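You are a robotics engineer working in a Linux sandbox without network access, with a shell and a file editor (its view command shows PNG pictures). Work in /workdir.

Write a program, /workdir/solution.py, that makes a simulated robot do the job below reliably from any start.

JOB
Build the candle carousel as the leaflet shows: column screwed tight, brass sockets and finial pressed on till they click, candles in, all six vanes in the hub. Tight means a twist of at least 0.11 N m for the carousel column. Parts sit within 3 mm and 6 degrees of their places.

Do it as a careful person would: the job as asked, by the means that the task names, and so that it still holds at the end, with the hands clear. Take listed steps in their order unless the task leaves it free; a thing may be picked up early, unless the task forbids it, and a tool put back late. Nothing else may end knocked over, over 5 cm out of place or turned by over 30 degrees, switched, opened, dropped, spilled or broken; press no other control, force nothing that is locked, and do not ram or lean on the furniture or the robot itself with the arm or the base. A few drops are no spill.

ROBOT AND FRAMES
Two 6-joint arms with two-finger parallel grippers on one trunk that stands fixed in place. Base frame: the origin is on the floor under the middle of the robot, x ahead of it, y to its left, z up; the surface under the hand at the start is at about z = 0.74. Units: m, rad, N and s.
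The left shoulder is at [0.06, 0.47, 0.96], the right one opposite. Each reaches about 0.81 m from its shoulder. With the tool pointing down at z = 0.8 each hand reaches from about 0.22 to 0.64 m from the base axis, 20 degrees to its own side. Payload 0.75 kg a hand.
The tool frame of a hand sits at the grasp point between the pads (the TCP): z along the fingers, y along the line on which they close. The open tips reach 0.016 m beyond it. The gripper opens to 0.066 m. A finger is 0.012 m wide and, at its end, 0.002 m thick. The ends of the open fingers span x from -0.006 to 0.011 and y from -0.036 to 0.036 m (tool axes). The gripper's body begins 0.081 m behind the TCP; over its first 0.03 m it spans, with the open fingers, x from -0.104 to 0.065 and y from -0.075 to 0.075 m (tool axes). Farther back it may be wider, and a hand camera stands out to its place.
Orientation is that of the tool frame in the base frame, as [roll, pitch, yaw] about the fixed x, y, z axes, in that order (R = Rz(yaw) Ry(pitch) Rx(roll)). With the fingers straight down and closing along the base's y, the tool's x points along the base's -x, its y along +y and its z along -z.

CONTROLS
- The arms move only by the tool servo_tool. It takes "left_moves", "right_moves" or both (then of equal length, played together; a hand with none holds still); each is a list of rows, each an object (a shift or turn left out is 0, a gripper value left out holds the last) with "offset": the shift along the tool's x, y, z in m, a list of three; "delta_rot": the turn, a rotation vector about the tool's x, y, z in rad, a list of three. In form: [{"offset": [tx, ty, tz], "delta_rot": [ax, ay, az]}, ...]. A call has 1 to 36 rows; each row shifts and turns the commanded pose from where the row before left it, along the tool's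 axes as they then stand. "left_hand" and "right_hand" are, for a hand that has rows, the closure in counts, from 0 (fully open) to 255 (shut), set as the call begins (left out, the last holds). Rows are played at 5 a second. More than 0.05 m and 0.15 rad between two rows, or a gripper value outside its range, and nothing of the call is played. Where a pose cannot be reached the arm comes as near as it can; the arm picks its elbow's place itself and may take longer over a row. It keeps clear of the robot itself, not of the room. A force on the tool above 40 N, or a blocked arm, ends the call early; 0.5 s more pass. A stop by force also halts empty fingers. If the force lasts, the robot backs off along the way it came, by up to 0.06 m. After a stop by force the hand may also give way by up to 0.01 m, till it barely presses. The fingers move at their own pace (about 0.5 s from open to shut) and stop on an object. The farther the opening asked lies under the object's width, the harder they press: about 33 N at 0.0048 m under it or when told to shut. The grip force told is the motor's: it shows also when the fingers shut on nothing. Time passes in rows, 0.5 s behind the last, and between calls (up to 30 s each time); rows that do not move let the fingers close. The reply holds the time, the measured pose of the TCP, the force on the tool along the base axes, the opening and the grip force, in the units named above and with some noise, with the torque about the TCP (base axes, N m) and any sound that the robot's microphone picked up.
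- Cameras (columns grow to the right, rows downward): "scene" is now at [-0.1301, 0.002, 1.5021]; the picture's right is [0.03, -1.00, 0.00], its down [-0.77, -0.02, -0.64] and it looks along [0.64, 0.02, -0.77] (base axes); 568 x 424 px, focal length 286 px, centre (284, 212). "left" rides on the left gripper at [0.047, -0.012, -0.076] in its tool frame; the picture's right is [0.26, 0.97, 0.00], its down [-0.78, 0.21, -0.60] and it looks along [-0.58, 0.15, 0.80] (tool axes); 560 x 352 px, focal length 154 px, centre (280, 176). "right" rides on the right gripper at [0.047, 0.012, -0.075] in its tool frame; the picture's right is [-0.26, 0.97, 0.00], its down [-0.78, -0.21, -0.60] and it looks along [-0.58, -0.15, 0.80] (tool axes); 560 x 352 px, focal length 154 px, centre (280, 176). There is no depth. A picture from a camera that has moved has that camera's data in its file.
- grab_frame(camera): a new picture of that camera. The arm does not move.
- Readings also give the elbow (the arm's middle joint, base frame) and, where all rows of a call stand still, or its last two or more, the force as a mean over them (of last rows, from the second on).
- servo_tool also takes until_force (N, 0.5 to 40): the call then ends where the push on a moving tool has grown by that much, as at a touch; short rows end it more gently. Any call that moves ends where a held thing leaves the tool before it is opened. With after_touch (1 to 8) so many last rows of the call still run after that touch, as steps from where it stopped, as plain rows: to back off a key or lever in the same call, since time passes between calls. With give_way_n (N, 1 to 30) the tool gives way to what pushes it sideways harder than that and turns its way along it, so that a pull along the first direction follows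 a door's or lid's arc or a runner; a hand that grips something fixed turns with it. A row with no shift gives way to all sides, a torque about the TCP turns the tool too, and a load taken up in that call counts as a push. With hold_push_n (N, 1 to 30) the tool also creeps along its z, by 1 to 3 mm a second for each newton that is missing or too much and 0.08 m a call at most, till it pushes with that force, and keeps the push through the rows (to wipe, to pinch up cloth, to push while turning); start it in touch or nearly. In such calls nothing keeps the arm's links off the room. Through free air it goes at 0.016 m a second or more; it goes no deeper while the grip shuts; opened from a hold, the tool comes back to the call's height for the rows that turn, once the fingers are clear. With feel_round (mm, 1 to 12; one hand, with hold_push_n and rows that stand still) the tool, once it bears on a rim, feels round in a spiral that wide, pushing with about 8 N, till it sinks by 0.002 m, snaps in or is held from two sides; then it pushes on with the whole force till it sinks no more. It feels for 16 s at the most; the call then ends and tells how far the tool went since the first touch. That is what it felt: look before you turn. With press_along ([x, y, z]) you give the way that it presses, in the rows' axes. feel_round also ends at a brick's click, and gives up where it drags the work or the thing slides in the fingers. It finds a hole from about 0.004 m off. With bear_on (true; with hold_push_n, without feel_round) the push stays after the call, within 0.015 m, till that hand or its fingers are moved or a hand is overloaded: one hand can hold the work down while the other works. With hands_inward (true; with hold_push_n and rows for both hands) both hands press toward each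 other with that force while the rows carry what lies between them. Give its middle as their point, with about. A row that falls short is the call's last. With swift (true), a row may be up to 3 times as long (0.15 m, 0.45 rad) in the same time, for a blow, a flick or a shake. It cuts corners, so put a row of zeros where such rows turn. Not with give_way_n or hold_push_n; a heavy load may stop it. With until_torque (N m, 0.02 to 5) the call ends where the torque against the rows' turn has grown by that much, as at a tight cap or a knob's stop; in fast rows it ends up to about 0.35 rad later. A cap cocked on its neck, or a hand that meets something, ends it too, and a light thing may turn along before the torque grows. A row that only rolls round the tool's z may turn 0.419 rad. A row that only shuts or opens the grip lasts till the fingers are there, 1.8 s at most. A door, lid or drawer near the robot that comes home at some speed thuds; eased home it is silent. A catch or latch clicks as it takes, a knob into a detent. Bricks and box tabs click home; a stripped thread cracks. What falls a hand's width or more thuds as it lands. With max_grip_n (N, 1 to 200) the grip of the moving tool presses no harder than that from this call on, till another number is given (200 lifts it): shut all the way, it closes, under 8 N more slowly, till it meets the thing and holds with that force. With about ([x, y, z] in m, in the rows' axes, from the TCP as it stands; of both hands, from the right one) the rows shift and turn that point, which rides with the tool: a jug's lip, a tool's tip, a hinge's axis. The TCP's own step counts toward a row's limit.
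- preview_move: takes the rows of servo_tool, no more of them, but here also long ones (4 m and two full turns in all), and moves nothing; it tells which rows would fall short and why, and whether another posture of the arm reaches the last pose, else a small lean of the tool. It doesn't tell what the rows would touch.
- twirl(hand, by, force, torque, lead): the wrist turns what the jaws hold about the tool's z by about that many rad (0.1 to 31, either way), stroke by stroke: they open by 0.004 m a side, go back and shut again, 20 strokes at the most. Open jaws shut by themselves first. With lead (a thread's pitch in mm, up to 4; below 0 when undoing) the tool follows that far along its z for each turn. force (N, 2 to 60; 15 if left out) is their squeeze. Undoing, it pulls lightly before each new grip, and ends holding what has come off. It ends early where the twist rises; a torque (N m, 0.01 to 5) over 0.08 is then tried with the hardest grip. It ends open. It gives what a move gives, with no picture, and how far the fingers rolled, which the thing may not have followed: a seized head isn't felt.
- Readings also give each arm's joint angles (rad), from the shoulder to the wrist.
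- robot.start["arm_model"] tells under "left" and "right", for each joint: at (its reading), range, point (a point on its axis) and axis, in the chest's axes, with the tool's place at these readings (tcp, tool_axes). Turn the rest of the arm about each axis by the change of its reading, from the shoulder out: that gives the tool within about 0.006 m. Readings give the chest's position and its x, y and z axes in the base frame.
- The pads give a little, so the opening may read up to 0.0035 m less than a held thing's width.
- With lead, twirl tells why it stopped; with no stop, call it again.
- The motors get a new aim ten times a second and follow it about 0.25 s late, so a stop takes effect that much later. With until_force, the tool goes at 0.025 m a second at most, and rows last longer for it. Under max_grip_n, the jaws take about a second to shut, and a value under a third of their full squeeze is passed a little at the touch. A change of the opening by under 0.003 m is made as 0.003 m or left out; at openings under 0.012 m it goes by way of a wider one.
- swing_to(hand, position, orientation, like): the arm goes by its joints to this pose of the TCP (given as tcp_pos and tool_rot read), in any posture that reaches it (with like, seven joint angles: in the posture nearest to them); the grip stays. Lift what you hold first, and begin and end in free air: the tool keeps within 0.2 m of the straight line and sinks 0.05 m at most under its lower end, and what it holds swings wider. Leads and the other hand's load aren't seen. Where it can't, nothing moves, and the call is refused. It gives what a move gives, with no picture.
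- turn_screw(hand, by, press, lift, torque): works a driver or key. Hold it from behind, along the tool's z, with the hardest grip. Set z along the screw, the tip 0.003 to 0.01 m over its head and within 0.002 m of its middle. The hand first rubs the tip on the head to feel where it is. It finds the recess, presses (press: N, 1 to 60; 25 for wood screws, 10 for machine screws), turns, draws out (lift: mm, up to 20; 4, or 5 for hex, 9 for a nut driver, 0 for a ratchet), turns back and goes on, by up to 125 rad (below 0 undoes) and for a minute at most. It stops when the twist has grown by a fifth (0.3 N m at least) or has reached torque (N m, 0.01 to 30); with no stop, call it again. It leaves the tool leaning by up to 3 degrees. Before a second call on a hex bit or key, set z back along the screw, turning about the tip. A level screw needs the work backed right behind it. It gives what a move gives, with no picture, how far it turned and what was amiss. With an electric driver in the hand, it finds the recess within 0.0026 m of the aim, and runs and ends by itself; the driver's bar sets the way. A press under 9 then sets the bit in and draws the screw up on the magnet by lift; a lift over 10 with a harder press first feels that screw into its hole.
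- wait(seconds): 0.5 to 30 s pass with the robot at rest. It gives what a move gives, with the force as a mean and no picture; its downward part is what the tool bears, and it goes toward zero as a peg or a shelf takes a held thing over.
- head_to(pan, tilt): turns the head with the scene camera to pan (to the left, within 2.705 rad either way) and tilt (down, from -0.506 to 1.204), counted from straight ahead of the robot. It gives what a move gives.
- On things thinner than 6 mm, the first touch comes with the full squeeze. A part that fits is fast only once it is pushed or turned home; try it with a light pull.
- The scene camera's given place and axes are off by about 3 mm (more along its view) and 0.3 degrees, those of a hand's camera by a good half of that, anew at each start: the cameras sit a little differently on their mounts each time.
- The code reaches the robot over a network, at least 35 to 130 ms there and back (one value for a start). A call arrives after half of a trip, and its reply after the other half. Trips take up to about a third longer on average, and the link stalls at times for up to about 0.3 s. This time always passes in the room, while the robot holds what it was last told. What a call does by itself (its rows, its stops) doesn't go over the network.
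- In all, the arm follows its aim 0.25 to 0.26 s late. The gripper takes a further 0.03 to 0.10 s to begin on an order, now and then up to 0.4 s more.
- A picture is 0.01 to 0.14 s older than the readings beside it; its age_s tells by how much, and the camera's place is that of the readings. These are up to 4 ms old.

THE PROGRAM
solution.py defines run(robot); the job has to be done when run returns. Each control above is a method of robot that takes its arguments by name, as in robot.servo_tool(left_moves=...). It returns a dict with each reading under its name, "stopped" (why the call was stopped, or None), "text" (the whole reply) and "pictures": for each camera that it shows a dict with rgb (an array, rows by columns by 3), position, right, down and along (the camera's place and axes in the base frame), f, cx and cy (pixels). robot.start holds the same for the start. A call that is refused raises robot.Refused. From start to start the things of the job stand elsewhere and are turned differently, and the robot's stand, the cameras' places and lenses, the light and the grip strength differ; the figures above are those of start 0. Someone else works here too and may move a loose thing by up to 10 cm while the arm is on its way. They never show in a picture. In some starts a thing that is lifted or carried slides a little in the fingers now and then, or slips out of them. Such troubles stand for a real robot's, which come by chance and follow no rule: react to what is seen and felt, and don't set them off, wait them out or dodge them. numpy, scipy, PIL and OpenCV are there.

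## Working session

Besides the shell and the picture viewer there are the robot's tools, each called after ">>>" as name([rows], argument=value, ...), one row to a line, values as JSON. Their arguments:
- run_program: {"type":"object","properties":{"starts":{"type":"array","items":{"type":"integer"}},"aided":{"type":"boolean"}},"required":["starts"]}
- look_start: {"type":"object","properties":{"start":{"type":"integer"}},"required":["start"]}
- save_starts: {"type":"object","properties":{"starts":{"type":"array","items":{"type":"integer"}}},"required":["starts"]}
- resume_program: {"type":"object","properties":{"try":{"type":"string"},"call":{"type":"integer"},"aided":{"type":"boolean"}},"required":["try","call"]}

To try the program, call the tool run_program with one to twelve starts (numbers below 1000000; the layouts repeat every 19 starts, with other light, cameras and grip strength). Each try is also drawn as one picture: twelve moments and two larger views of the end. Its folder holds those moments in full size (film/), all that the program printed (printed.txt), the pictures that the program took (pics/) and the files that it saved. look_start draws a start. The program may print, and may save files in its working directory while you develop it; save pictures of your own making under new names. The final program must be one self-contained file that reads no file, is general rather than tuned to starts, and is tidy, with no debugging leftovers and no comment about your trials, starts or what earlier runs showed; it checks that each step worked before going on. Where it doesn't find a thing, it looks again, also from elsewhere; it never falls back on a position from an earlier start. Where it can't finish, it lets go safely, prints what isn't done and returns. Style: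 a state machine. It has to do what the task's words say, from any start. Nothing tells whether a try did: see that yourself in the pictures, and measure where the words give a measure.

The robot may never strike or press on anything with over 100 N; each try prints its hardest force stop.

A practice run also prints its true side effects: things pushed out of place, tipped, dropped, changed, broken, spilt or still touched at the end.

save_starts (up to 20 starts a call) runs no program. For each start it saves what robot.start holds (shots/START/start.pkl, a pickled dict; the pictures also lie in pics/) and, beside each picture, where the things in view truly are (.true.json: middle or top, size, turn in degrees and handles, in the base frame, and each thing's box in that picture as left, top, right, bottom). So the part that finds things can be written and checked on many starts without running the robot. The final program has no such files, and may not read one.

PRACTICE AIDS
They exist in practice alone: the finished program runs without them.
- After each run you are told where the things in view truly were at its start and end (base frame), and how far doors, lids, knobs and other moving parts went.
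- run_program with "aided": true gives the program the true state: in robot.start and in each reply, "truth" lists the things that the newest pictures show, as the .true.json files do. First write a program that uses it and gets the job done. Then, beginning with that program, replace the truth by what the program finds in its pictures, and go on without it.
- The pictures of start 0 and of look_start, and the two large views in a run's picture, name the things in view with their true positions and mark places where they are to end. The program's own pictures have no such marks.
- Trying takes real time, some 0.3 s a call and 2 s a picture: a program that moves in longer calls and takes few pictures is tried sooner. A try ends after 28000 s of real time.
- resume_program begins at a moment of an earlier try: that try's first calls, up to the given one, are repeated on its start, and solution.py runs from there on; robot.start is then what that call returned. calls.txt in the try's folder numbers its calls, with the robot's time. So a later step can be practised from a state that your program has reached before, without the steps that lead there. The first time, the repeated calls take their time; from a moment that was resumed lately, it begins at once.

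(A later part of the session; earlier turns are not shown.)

View /workdir/runs/003_start0/film.png

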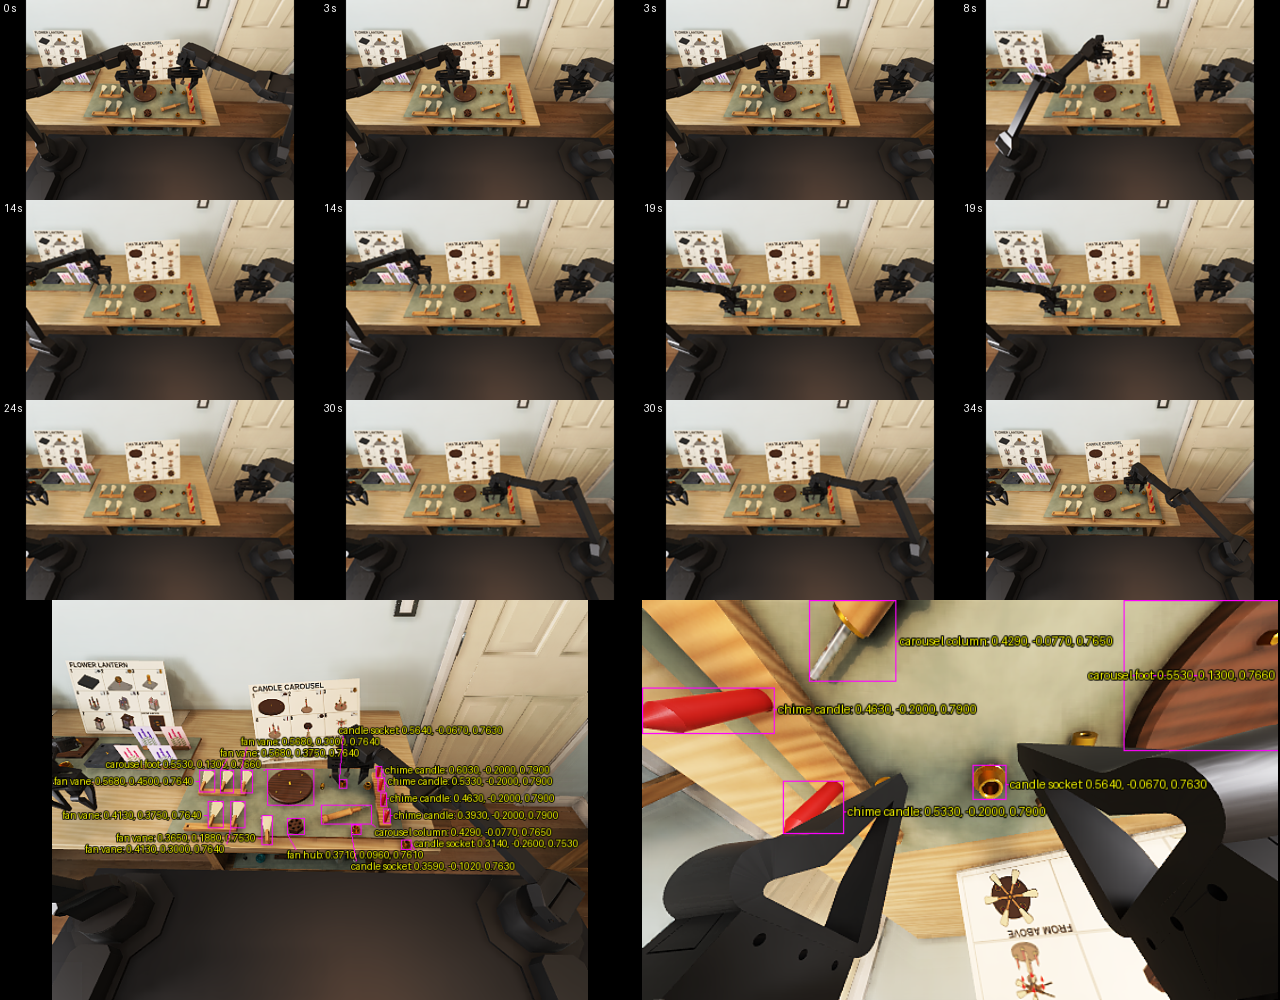

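```bash
mkdir -p /workdir/dev && cd /workdir/dev && cat > base.py <<'E'
import numpy as np, time, os, pickle, json, cv2
from scipy.spatial.transform import Rotation as Rot
np.set_printoptions(suppress=True, precision=4, linewidth=160)
def R_of(rpy): return Rot.from_euler('xyz', rpy).as_matrix()
def Rz(a): c,s=np.cos(a),np.sin(a); return np.array([[c,-s,0],[s,c,0],[0,0,1.]])
def Ry(a): c,s=np.cos(a),np.sin(a); return np.array([[c,0,s],[0,1.,0],[-s,0,c]])
def Rx(a): c,s=np.cos(a),np.sin(a); return np.array([[1.,0,0],[0,c,-s],[0,s,c]])
def rv(R): return Rot.from_matrix(R).as_rotvec()
def Rv(v): return Rot.from_rotvec(v).as_matrix()
DOWN=np.diag([-1.,1,-1])
def tool(az=0.0,tilt=0.0,roll=0.0): return Rz(az)@Ry(-tilt)@DOWN@Rz(roll)
SH={'left':np.array([0.06,0.47,0.96]),'right':np.array([0.06,-0.47,0.96])}
SG={'left':-1,'right':1}
L1=np.hypot(0.3,0.05955);A1=np.arctan2(0.05955,0.3);L2=0.3;L3=0.2
T0=Ry(np.pi/2)
def fk(h,q):
    s=SG[h]; R=Rz(s*q[0])@Ry(q[1]); e=SH[h]+R@[0.05955,0,0.3]
    R=R@Ry(q[2]-np.pi/2); w=e+R@[L2,0,0]
    R=R@Rx(s*q[3])@Ry(q[4])@Rx(s*q[5])@T0
    return w+L3*R[:,2],R
def ik(h,p,R,near=None):
    s=SG[h]; d=p-L3*R[:,2]-SH[h]; az=np.arctan2(d[1],d[0]); r=np.hypot(d[0],d[1]); D=np.linalg.norm(d)
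    c=(D*D-L1*L1-L2*L2)/(2*L1*L2)
    if abs(c)>1: return None
    b=np.arccos(c); a=np.arctan2(r,d[2])-np.arctan2(L2*np.sin(b),L1+L2*np.cos(b))
    q1=a-A1;q2=b+A1
    M=(Rz(az)@Ry(q1+q2-np.pi/2)).T@R@T0.T
    q4=np.arccos(np.clip(M[0,0],-1,1)); out=[]
    for g in (1,-1):
        if q4<1e-4: q3=0 if near is None else s*near[3]
        else: q3=np.arctan2(g*M[1,0],-g*M[2,0])
        N=(Rx(q3)@Ry(g*q4)).T@M; q5=np.arctan2(N[2,1],N[1,1])
        out.append(np.array([s*az,q1,q2,s*q3,g*q4,s*q5]))
    if near is None: near=np.zeros(6)
    return min(out,key=lambda q:abs(q[3]-near[3]))
def q_of(r,h): return np.array(r[h+'_joint angles'])[[0,1,3,4,5,6]]
def pose_of(r,h): return np.array(r[h+'_tcp_pos']),R_of(r[h+'_tool_rot'])
def az_to(h,p): return np.arctan2(p[1]-SH[h][1],p[0]-SH[h][0])
def rows_to(p0,R0,p1,R1,step=0.03,astep=0.12):
    v=rv(R0.T@R1)
    n=int(max(1,np.ceil(np.linalg.norm(p1-p0)/step),np.ceil(np.linalg.norm(v)/astep)))
    rows=[];R=R0.copy()
    for i in range(n):
        rows.append({'offset':(R.T@(p1-p0)/n).tolist(),'delta_rot':(v/n).tolist()})
        R=R@Rv(v/n)
    return rows
class Dev:
    def __init__(s,robot):
        s.robot=robot; s.r=robot.start; s.log=[]
        s.cmd={h:pose_of(s.r,h) for h in SH}
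    def note(s,r,tag=''):
        s.r=r; s.log.append((tag,{k:v for k,v in r.items()},{h:(a.copy(),b.copy()) for h,(a,b) in s.cmd.items()})); return r
    def go(s,h,p,R=None,step=0.03,astep=0.12,quiet=False,still=0,**k):
        p=np.array(p,float)
        if R is None: R=s.cmd[h][1]
        q=ik(h,p,R)
        if q is None or q[2]<0.3: print('UNREACHABLE',h,p); return s.r
        rows=rows_to(*s.cmd[h],p,R,step,astep)+[{'offset':[0,0,0]}]*still
        s.cmd[h]=(p,R)
        while rows:
            r=s.robot.servo_tool(**{h+'_moves':rows[:36]},**k); rows=rows[36:]
        s.note(r,'go')
        P,M=pose_of(r,h)
        extra=[l for l in r['text'].split('\n') if not l.startswith(('left','right','chest','head','t:'))]
        if not quiet or extra: print('GO',h,p,'err',np.round((P-p)*1000,1),np.round(np.degrees(rv(M@R.T)),2),'F',r[h+'_ft_force'],'w',r[h+'_gripper_width'],extra)
        return r
    def pic(s,c,tag=''):
        r=s.robot.grab_frame(camera=c); s.note(r,'pic '+tag); return r['pictures'][c]
    def save(s): pickle.dump(s.log,open('log.pkl','wb'))
E
cat > t_ik.py <<'E'
from base import *
for i in range(0,19,3):
    s=pickle.load(open(f'../shots/{i}/start.pkl','rb'))
    for h in SH:
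        m=s['arm_model'][h]; q=np.array(m['at'])[[0,1,3,4,5,6]]
        p,R=fk(h,q); P,M=pose_of(s,h)
        c=s['pictures'][h]
        print(i,h,np.round((p-P)*1000,2),np.round(rv(R@M.T),4),np.round(ik(h,P,M)-q,4),'cam',M.T@(c['position']-P),M.T@c['along'],c['f'])
    print(s['pictures']['scene']['f'],s['pictures']['scene']['position'],s['head pan, tilt'],s['chest position'])
E
python3 t_ik.py
cat > e1.py <<'E'
def run(robot):
    d=Dev(robot)
    d.go('right',[0.25,-0.45,1.05],tool())
    d.go('left',[0.25,0.45,1.05],tool())
    d.pic('scene')
    h='left'
    d.go(h,[0.55,0.3,1.0],tool(0,0.6))
    for z in (0.95,0.88,0.82):
        for y in (0.21,0.115,0.03):
            x=0.60+(z-0.82)*0.25
            d.go(h,[x,y,z],tool(-0.3,0.9)); d.pic(h,'leaf')
    d.go(h,[0.5,0.18,0.9],tool(-0.5,0.3))
    def around(h,c,dz,name,azs=(-0.7,0,0.7),tilts=(0,0.6)):
        a0=az_to(h,c)
        for t in tilts:
            for a in azs:
                d.go(h,np.array(c)+[0,0,dz],tool(a0+a,t),quiet=True); d.pic(h,name)
        d.go(h,np.array(c)+[0,0,0.13],tool(a0,0),quiet=True)
    around(h,[0.503,0.18,0.781],0.04,'foot')
    d.go(h,[0.313,0.268,0.88],tool(-0.5,0))
    around(h,[0.313,0.268,0.77],0.04,'vane17',azs=(-1.5,-0.7,0,0.7,1.5))
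    d.go(h,[0.394,0.637,0.88],tool(0,0))
    around(h,[0.394,0.637,0.76],0.04,'vane31',azs=(-1.5,-0.7,0,0.7,1.5))
    around(h,[0.363,0.425,0.78],0.04,'vanerack',azs=(-1.5,-0.7,0,0.7,1.5))
    d.go(h,[0.25,0.45,1.05],tool())
    h='right'
    d.go(h,[0.376,-0.228,0.93],tool())
    around(h,[0.376,-0.228,0.77],0.10,'col',tilts=(0,),azs=(-1.5,0,1.5))
    around(h,[0.27,-0.171,0.77],0.035,'hub',tilts=(0,0.4))
    d.go(h,[0.33,-0.11,0.9],tool(0.8))
    d.go(h,[0.42,-0.04,0.9],tool(0.8))
    around(h,[0.435,-0.03,0.776],0.03,'socket',azs=(-0.4,0,0.4),tilts=(0.2,0.6))
    d.save()
E
cat base.py e1.py > ../solution.py
```

```text
0 left [-0.12  0.14 -0.19] [-0.0007  0.0013 -0.0009] [ 0.0007  0.0004 -0.0013 -0.0015  0.0006  0.0016] cam [ 0.046  -0.0116 -0.0761] [-0.5765  0.1515  0.8028] 153.8
0 right [ 0.18  0.04 -0.35] [ 0.0001 -0.0005  0.0011] [ 0.0001 -0.0002 -0.0009  0.0004  0.0014  0.0012] cam [ 0.0471  0.0131 -0.075 ] [-0.5779 -0.153   0.8016] 153.8
286.1 [-0.1301  0.002   1.5021] [0.024, 0.873] [0.0002, -0.0001, 0.9602]
3 left [-0.08  0.02 -0.25] [-0.0004  0.0019 -0.0004] [ 0.0007 -0.0001 -0.0007 -0.0018  0.0003  0.0009] cam [ 0.0461 -0.0116 -0.0761] [-0.5758  0.1526  0.8032] 153.8
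3 right [-0.15  0.15 -0.14] [0.0007 0.0007 0.0009] [-0.     -0.     -0.0004 -0.001   0.0003  0.001 ] cam [ 0.0475  0.0133 -0.0756] [-0.5766 -0.1524  0.8027] 153.8
268.7 [-0.1292  0.003   1.5034] [0.038, 0.857] [0.0002, -0.0001, 0.9601]
6 left [-0.03 -0.02 -0.05] [-0.0006  0.0009 -0.0009] [ 0.0003 -0.     -0.0001 -0.001   0.0001  0.0012] cam [ 0.0463 -0.0117 -0.0762] [-0.5766  0.1532  0.8026] 153.8
6 right [-0.18  0.13 -0.25] [0.0007 0.0001 0.0007] [-0.0002  0.0004 -0.0013 -0.0006  0.0011  0.0005] cam [ 0.0474  0.0132 -0.0753] [-0.5769 -0.1515  0.8027] 153.8
273.8 [-0.14   -0.0088  1.4906] [-0.131, 1.031] [-0.0001, -0.0002, 0.9601]
9 left [-0.15 -0.01 -0.07] [-0.0016  0.0013 -0.0024] [ 0.0005  0.0013 -0.0025 -0.002   0.0018  0.0026] cam [ 0.0464 -0.0114 -0.0763] [-0.577   0.1501  0.8027] 153.8
9 right [-0.04 -0.24 -0.24] [0.0001 0.0009 0.0006] [ 0.0008  0.0002 -0.0011 -0.0006  0.0002  0.0014] cam [ 0.0472  0.0129 -0.0754] [-0.5772 -0.1526  0.8021] 153.8
282.4 [-0.1267  0.0052  1.5076] [0.066, 0.803] [0.0001, 0.0001, 0.96]
12 left [-0.13 -0.29 -0.39] [-0.0011  0.0004 -0.0008] [-0.0001  0.0002 -0.0016 -0.0009  0.0022  0.0005] cam [ 0.0463 -0.012  -0.076 ] [-0.5772  0.1506  0.8026] 153.8
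12 right [-0.07 -0.   -0.19] [0.0007 0.0015 0.0003] [ 0.0005 -0.0006  0.0002 -0.0012 -0.0007  0.0009] cam [ 0.0471  0.0131 -0.0753] [-0.5759 -0.1536  0.8029] 153.8
255.3 [-0.1347 -0.0101  1.4967] [-0.138, 0.944] [-0.0001, 0.0001, 0.9599]
15 left [ 0.03 -0.06 -0.24] [-0.0006  0.0012 -0.0018] [ 0.0006 -0.0004 -0.0003 -0.0012  0.0004  0.0023] cam [ 0.0461 -0.0118 -0.0759] [-0.5764  0.1528  0.8028] 153.8
15 right [ 0.08 -0.   -0.3 ] [ 0.0007  0.0004 -0.0001] [ 0.0004 -0.0001 -0.0008 -0.0008  0.0012  0.0004] cam [ 0.0471  0.0132 -0.075 ] [-0.5767 -0.1516  0.8028] 153.8
270.0 [-0.1303  0.0072  1.5021] [0.093, 0.873] [-0.0001, 0.0, 0.96]
18 left [-0.01 -0.08 -0.21] [ 0.0008  0.0006 -0.0001] [-0.0003 -0.0008  0.0003  0.0003 -0.0005 -0.0002] cam [ 0.046  -0.0119 -0.076 ] [-0.5753  0.1532  0.8034] 153.8
18 right [-0.13  0.03 -0.24] [0.0004 0.0002 0.0006] [-0.0001  0.0005 -0.0016 -0.0004  0.0013  0.0005] cam [ 0.0474  0.013  -0.0752] [-0.5758 -0.1529  0.8031] 153.8
290.3 [-0.1357  0.0103  1.4954] [0.143, 0.962] [0.0001, 0.0001, 0.96]
```

>>> run_program(starts=[15], aided=true)

```text
start 15: the program ran to its end; ended at 164 s after 138 calls; force stops 0; side effects: none; picture: runs/004_start15/film.png
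truly, at the start (base frame, m): carousel foot middle [0.503, 0.18, 0.766], turned -90.0 degrees; chime candle middle [0.343, -0.15, 0.79], turned -90.0 degrees; chime candle middle [0.413, -0.15, 0.79], turned -90.0 degrees; chime candle middle [0.483, -0.15, 0.79], turned -90.0 degrees; chime candle middle [0.553, -0.15, 0.79], turned -90.0 degrees; fan hub middle [0.296, -0.171, 0.761], turned 1.0 degrees; fan vane middle [0.394, 0.637, 0.746], turned -77.0 degrees; fan vane middle [0.363, 0.425, 0.764], turned 0.0 degrees; fan vane middle [0.313, 0.268, 0.753], turned -23.0 degrees; fan vane middle [0.518, 0.5, 0.764], turned 0.0 degrees; fan vane middle [0.518, 0.425, 0.764], turned 0.0 degrees; fan vane middle [0.518, 0.35, 0.764], turned 0.0 degrees; carousel column middle [0.376, -0.228, 0.753], turned -93.0 degrees; candle socket middle [0.602, 0.018, 0.763], turned 125.0 degrees; candle socket middle [0.507, 0.026, 0.763], turned -51.0 degrees; candle socket middle [0.445, -0.011, 0.763], turned 20.0 degrees
truly, at the end (base frame, m): carousel foot middle [0.497, 0.179, 0.766], turned -90.0 degrees; chime candle middle [0.343, -0.15, 0.79], turned -90.0 degrees; chime candle middle [0.413, -0.15, 0.79], turned -90.0 degrees; chime candle middle [0.483, -0.15, 0.79], turned -90.0 degrees; chime candle middle [0.553, -0.15, 0.79], turned -90.0 degrees; fan hub middle [0.296, -0.171, 0.761], turned 1.0 degrees; fan vane middle [0.394, 0.637, 0.746], turned -77.0 degrees; fan vane middle [0.363, 0.425, 0.764], turned 0.0 degrees; fan vane middle [0.313, 0.268, 0.753], turned -23.0 degrees; fan vane middle [0.518, 0.5, 0.764], turned 0.0 degrees; fan vane middle [0.518, 0.425, 0.764], turned 0.0 degrees; fan vane middle [0.518, 0.35, 0.764], turned 0.0 degrees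; carousel column middle [0.376, -0.228, 0.753], turned -93.0 degrees; candle socket middle [0.602, 0.018, 0.763], turned 125.0 degrees; candle socket middle [0.507, 0.026, 0.763], turned -51.0 degrees; candle socket middle [0.445, -0.011, 0.763], turned 20.0 degrees
GO right [ 0.25 -0.45  1.05] err [1.4 1.5 1.1] [ 0.84 -0.17  0.09] F [2.9, 0.1, 2.2] w 0.066 []
GO left [0.25 0.45 1.05] err [ 2.9 -2.1  0.4] [-0.61  0.23 -0.2 ] F [3.7, -1.4, 1.3] w 0.066 []
GO left [0.55 0.3  1.  ] err [-3.3  3.5 -0.5] [-0.41  0.8   0.33] F [-4.0, 2.4, -0.8] w 0.066 []
GO left [0.6325 0.21   0.95  ] err [-4.6  4.9  1.8] [-0.47  0.62  0.5 ] F [-5.4, 4.1, 0.3] w 0.066 []
GO left [0.6325 0.115  0.95  ] err [-1.7  1.4  4.3] [-0.34  0.17 -0.11] F [-5.7, 5.5, 0.1] w 0.066 []
GO left [0.6325 0.03   0.95  ] err [-1.1  1.9  3. ] [-0.17  0.11  0.06] F [-7.2, 7.6, -1.2] w 0.066 []
GO left [0.615 0.21  0.88 ] err [ -2.9  -3.3 -20.5] [0.41 1.79 0.21] F [4.8, -3.1, -3.9] w 0.066 []
GO left [0.615 0.115 0.88 ] err [-0.2  0.5  2.3] [-0.36  0.11 -0.11] F [-4.9, 4.5, 1.9] w 0.066 []
GO left [0.615 0.03  0.88 ] err [-2.2 -1.4 -0.2] [-0.17  0.11 -0.06] F [-5.6, 6.2, 1.0] w 0.066 []
GO left [0.6  0.21 0.82] err [ -0.6  -4.  -17. ] [0.11 1.7  0.24] F [4.0, -1.9, -5.0] w 0.066 []
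GO left [0.6   0.115 0.82 ] err [2.3 0.8 2.7] [-0.22  0.07 -0.1 ] F [-3.4, 3.6, 2.7] w 0.066 []
GO left [0.6  0.03 0.82] err [0.8 3.4 1.2] [-0.14 -0.02 -0.08] F [-5.3, 5.7, 2.3] w 0.066 []
GO left [0.5  0.18 0.9 ] err [  1.   -4.1 -13.8] [ 0.5   1.1  -0.06] F [6.7, -4.2, -1.9] w 0.066 []
GO left [0.313 0.268 0.88 ] err [ 0.  -1.5 -4.4] [0.39 0.9  0.14] F [4.0, -2.3, -1.2] w 0.066 []
GO left [0.394 0.637 0.88 ] err [ 205.2 -408.7    4.9] [ -1.22  -0.19 -95.6 ] F [-6.5, 2.5, 0.0] w 0.066 []
GO left [0.25 0.45 1.05] err [ 199.4 -262.   -44. ] [ 23.28  -6.72 -19.25] F [6.4, -5.8, 2.1] w 0.066 []
GO right [ 0.376 -0.228  0.93 ] err [-3.3 -5.7  4. ] [ 0.38  0.23 -0.09] F [-4.5, -3.2, -0.8] w 0.066 []
GO right [ 0.33 -0.11  0.9 ] err [-4.9 -0.8  4.1] [ 0.27 -0.71  0.43] F [-3.1, -3.8, -0.4] w 0.066 []
GO right [ 0.42 -0.04  0.9 ] err [-1.8 -0.2  4.2] [ 0.11 -0.63 -0.03] F [-6.4, -7.7, -1.1] w 0.066 []
```

```bash
cd /workdir/dev && cat > sheet.py <<'E'
import sys,pickle,cv2,numpy as np
def pics(run,tag=None):
    log=pickle.load(open(f'/workdir/runs/{run}/log.pkl','rb'))
    out=[]
    for t,r,c in log:
        if t.startswith('pic') and (tag is None or t[4:]==tag):
            for k,p in r['pictures'].items():
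                p=dict(p); p['r']=r; p['cam']=k; p['tag']=t[4:]; out.append(p)
    return out
def sheet(ims,cols,path,scale=1,labels=None):
    ims=[cv2.resize(np.ascontiguousarray(i),None,fx=scale,fy=scale,interpolation=cv2.INTER_CUBIC) for i in ims]
    H=max(i.shape[0] for i in ims);W=max(i.shape[1] for i in ims)
    rows=(len(ims)+cols-1)//cols; S=np.zeros((rows*H,cols*W,3),np.uint8)
    for k,i in enumerate(ims):
        y,x=k//cols*H,k%cols*W; S[y:y+i.shape[0],x:x+i.shape[1]]=i
        cv2.putText(S,str(k if labels is None else labels[k]),(x+3,y+16),0,0.55,(0,255,255),2)
    cv2.imwrite(path,S[...,::-1])
E
python3 -c "
from sheet import *
P=pics('004_start15','leaf')
sheet([p['rgb'][::-1,::-1] for p in P],3,'../v/a.png',1.15)"
```

```text
(no output)
```

View /workdir/v/a.png

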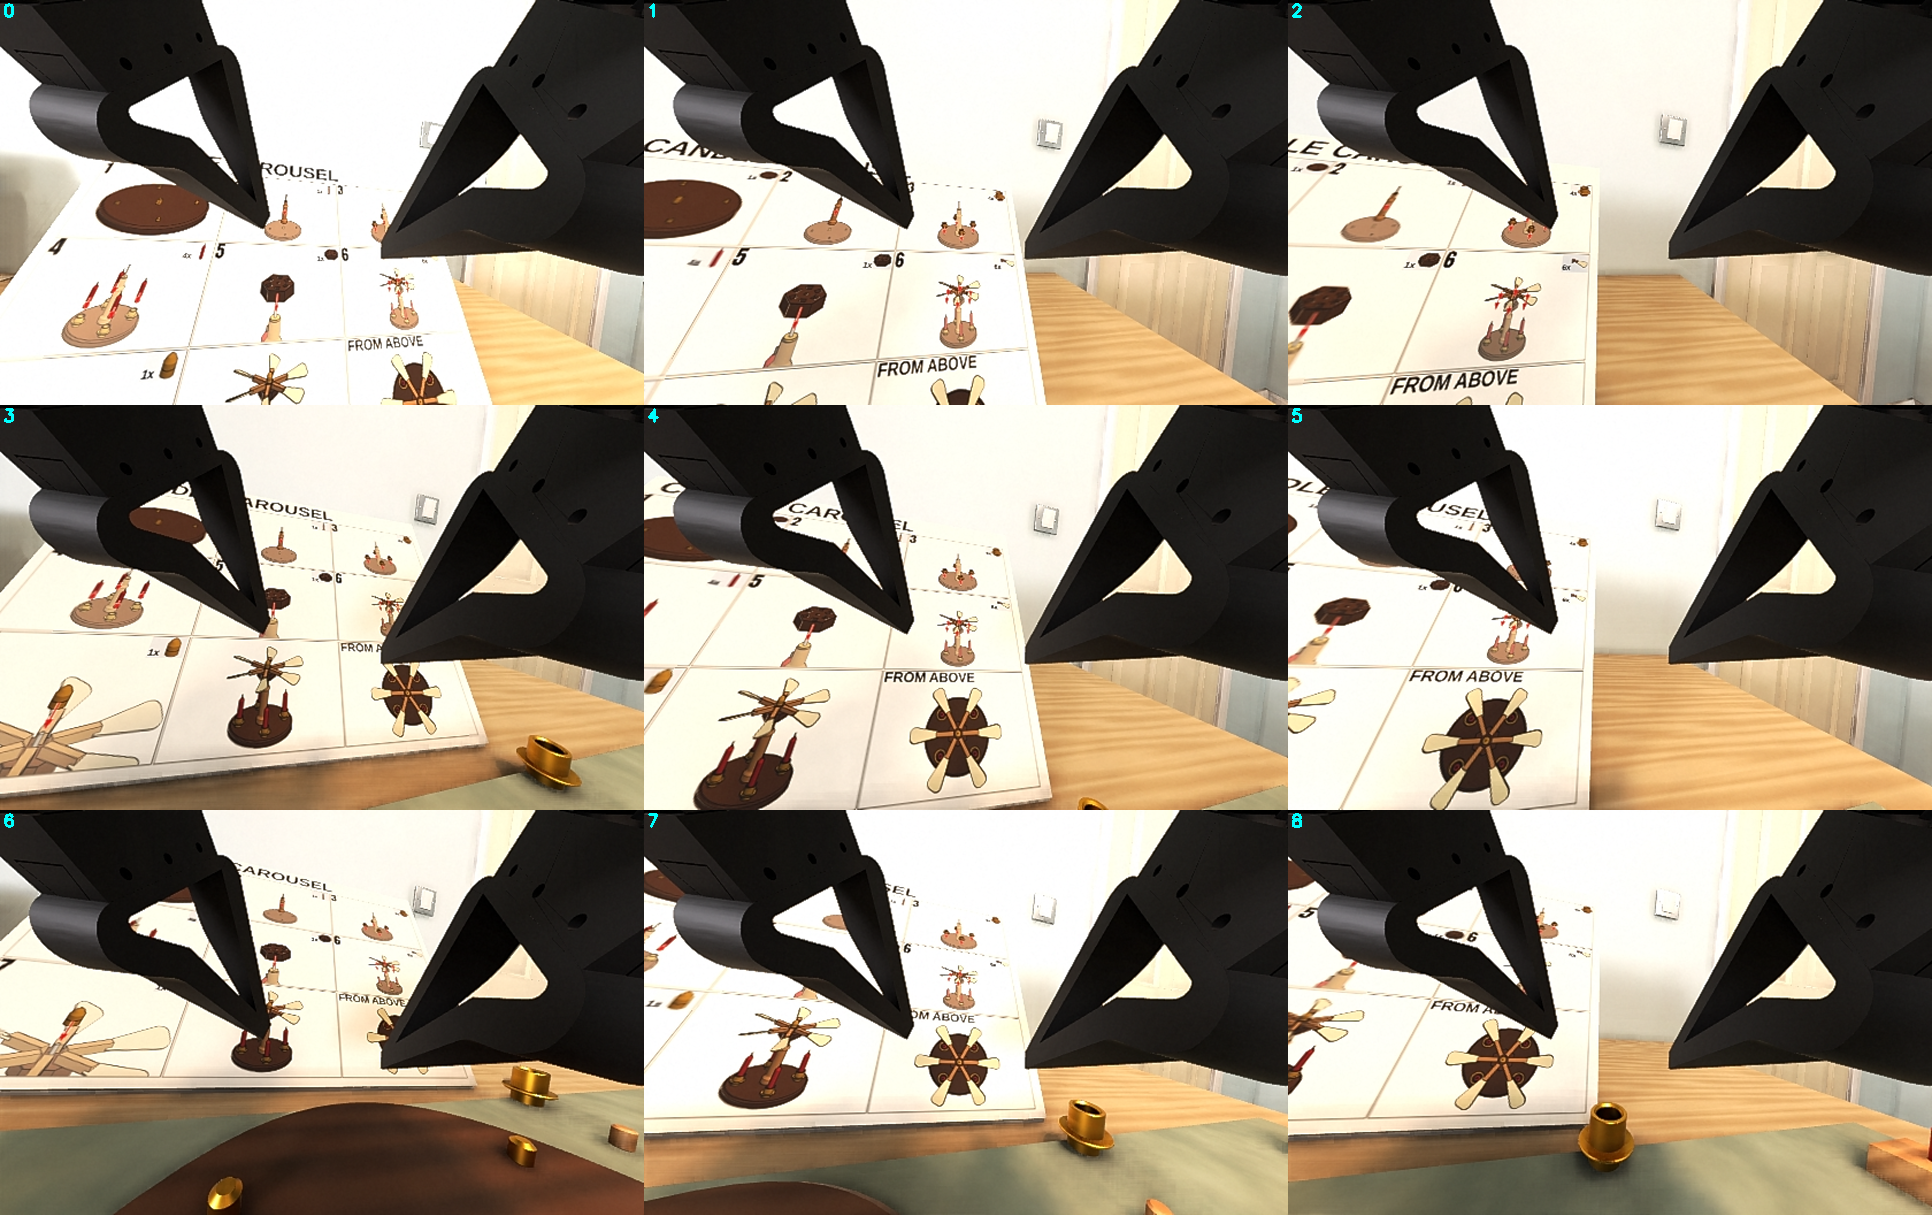

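```bash
cd /workdir/dev && python3 -c "
from sheet import *
P=pics('004_start15','foot')+pics('004_start15','socket')
sheet([p['rgb'][::-1,::-1] for p in P],3,'../v/a.png',1.1)
P=pics('004_start15','col')+pics('004_start15','hub')+pics('004_start15','vane17')[:3]
sheet([p['rgb'][::-1,::-1] for p in P],3,'../v/b.png',1.1)"
```

```text
(no output)
```

View /workdir/v/a.png

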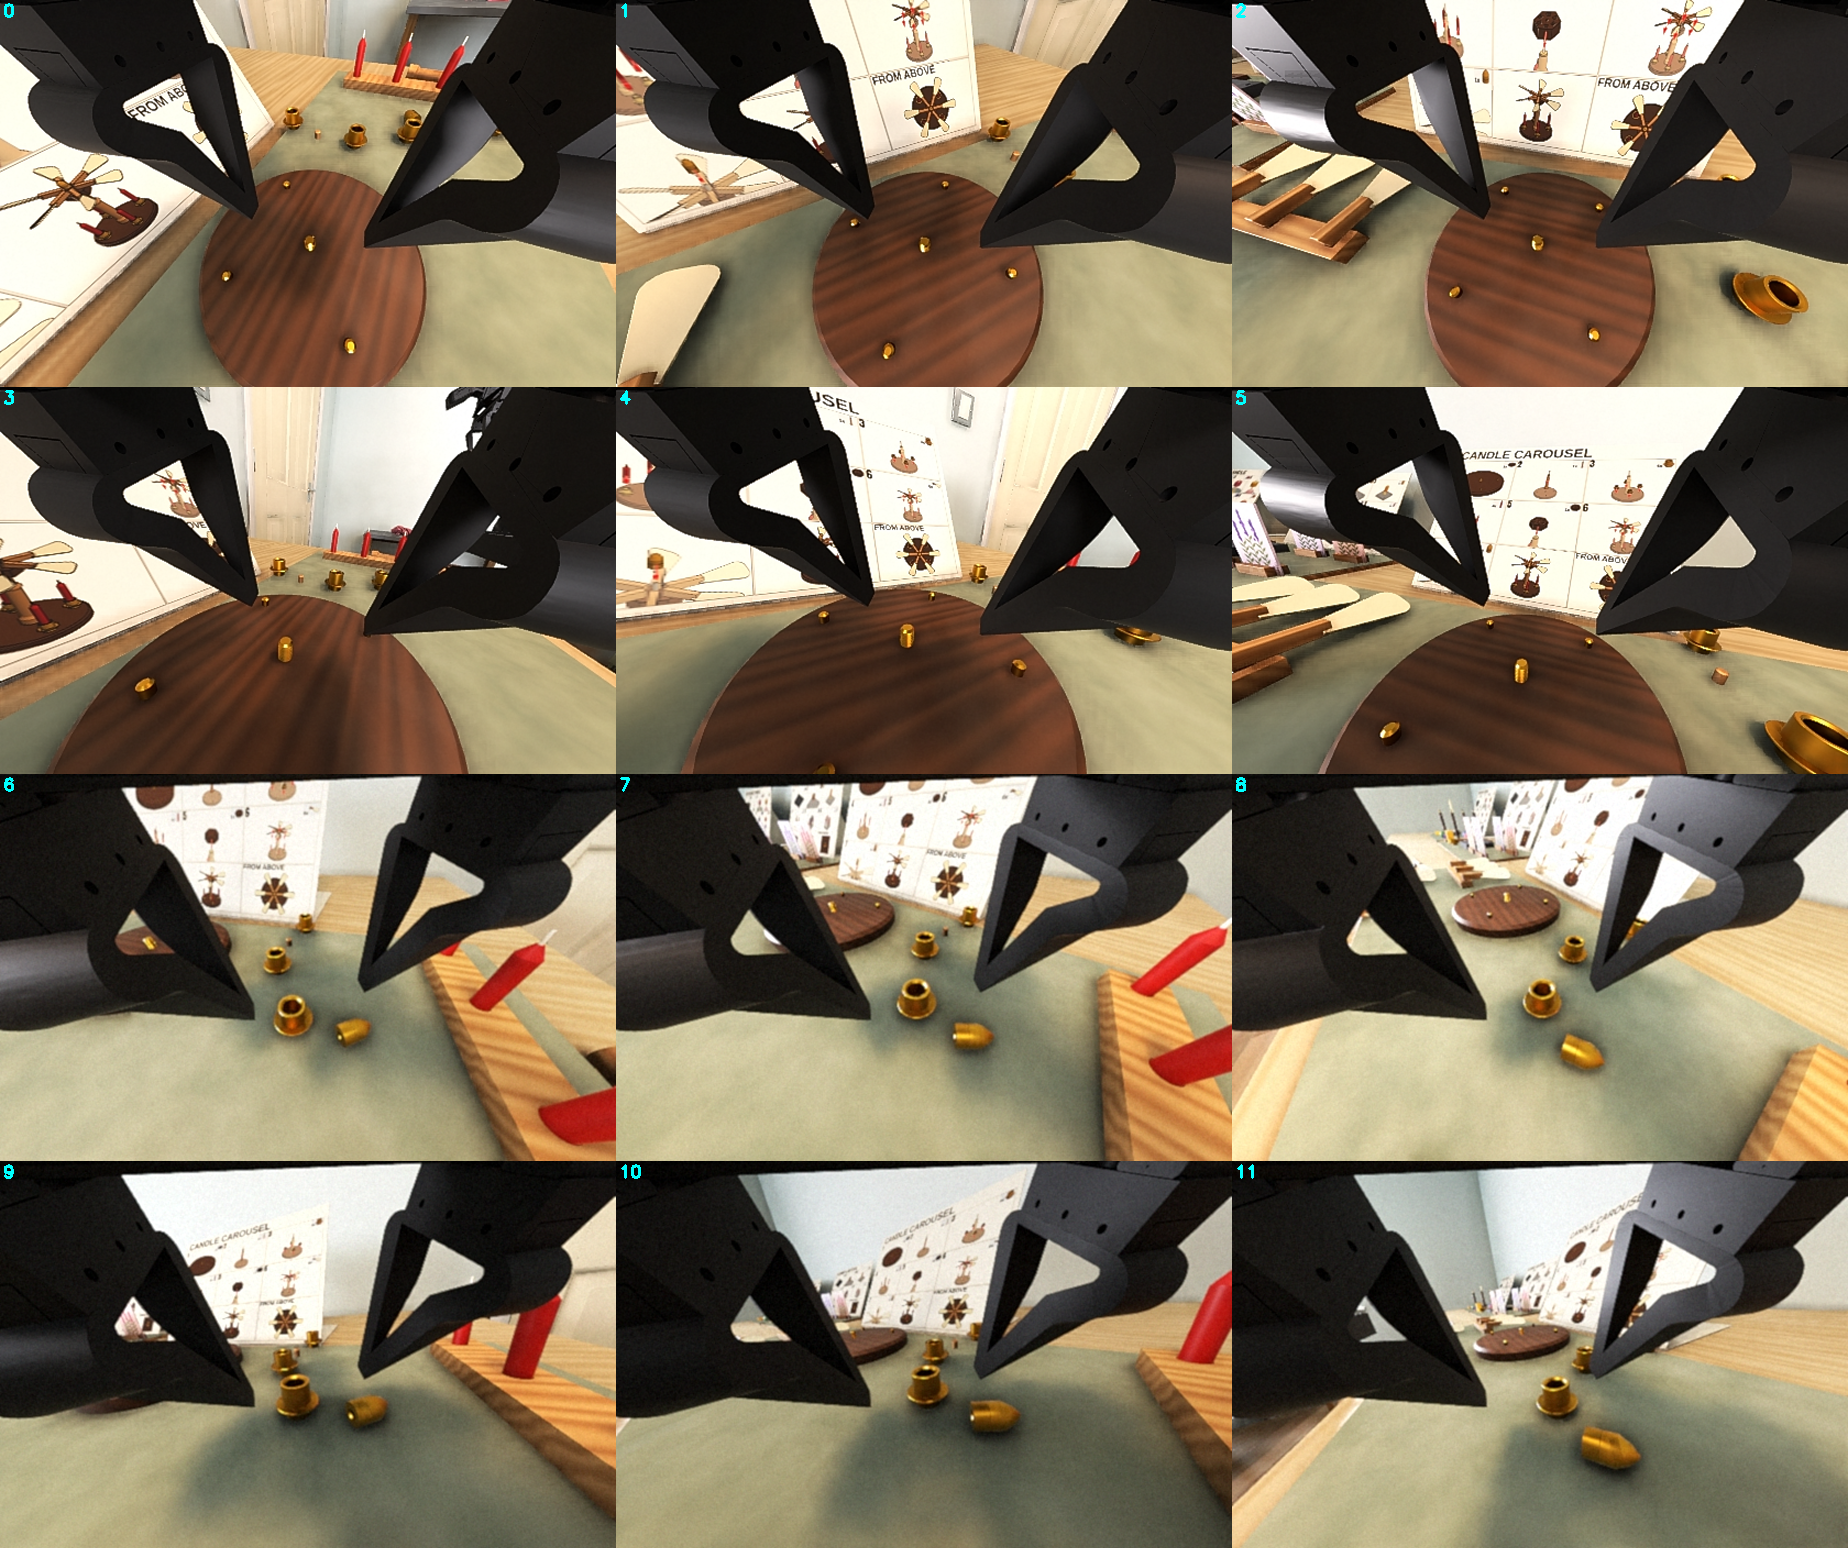

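View /workdir/v/b.png

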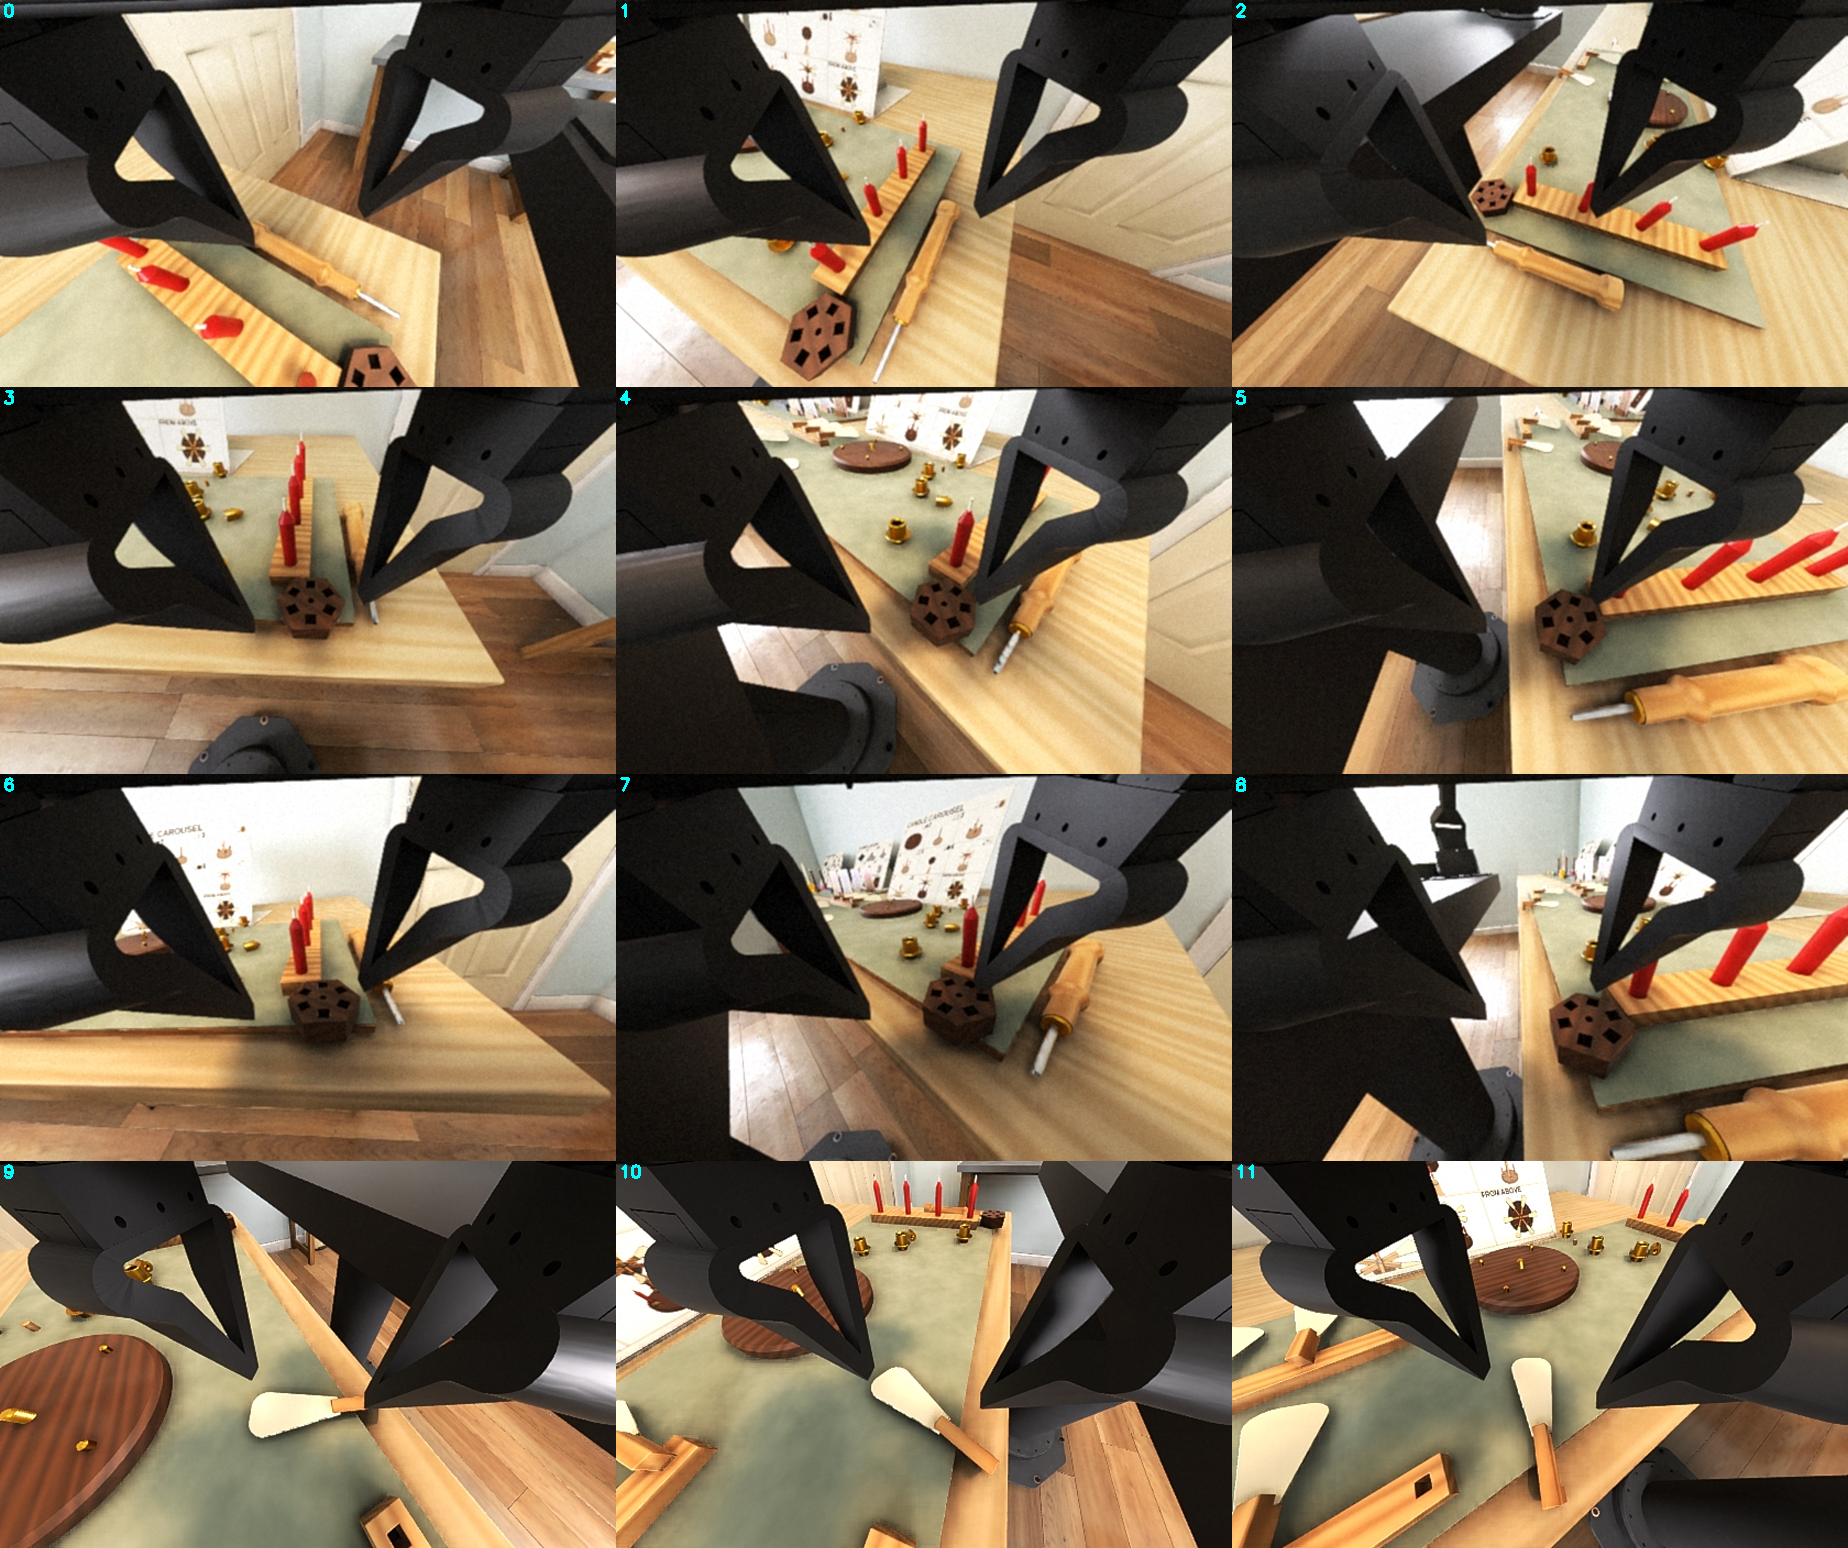

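```bash
cd /workdir/dev && pip list 2>/dev/null | head -30; which gcc g++ cc
cat > e2.py <<'E'
def run(robot):
    d=Dev(robot)
    d.go('right',[0.25,-0.45,1.05],tool())
    d.go('left',[0.25,0.45,1.05],tool())
    d.pic('scene')
    rng=np.random.default_rng(1)
    foot=np.array([t['centre'] for t in robot.start['truth'] if t['name']=='carousel foot'][0])
    for h in ('left','right'):
        n=0; last=None
        while n<45:
            p=np.array([rng.uniform(0.28,foot[0]+0.05),foot[1]+rng.uniform(-0.25,0.3) if h=='left' else foot[1]+rng.uniform(-0.35,0.2),rng.uniform(0.89,1.0)])
            if last is not None and np.linalg.norm(p-last)>0.15: continue
            a0=az_to(h,p); R=tool(a0+rng.uniform(-0.6,0.6),rng.uniform(-0.1,0.7),0)@Rz(rng.uniform(-0.9,0.9))
            q=ik(h,p,R)
            if q is None or q[2]<0.4 or q[4]<0.35 or abs(q[5])>2.4: continue
            look=R@np.array([-0.58,0,0.8]); to=foot+[0.08,0,0.03]-p; to/=np.linalg.norm(to)
            if look@to<0.75: continue
            d.go(h,p,R,quiet=True,still=2); d.pic(h,'cal'); n+=1; last=p
        d.go(h,[0.25,-0.45*SG[h],1.05],tool())
    d.save()
E
cat base.py e2.py > ../solution.py
```

```text
which: no gcc in (/usr/local/sbin:/usr/local/bin:/usr/sbin:/usr/bin:/sbin:/bin)
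which: no g++ in (/usr/local/sbin:/usr/local/bin:/usr/sbin:/usr/bin:/sbin:/bin)
which: no cc in (/usr/local/sbin:/usr/local/bin:/usr/sbin:/usr/bin:/sbin:/bin)
```

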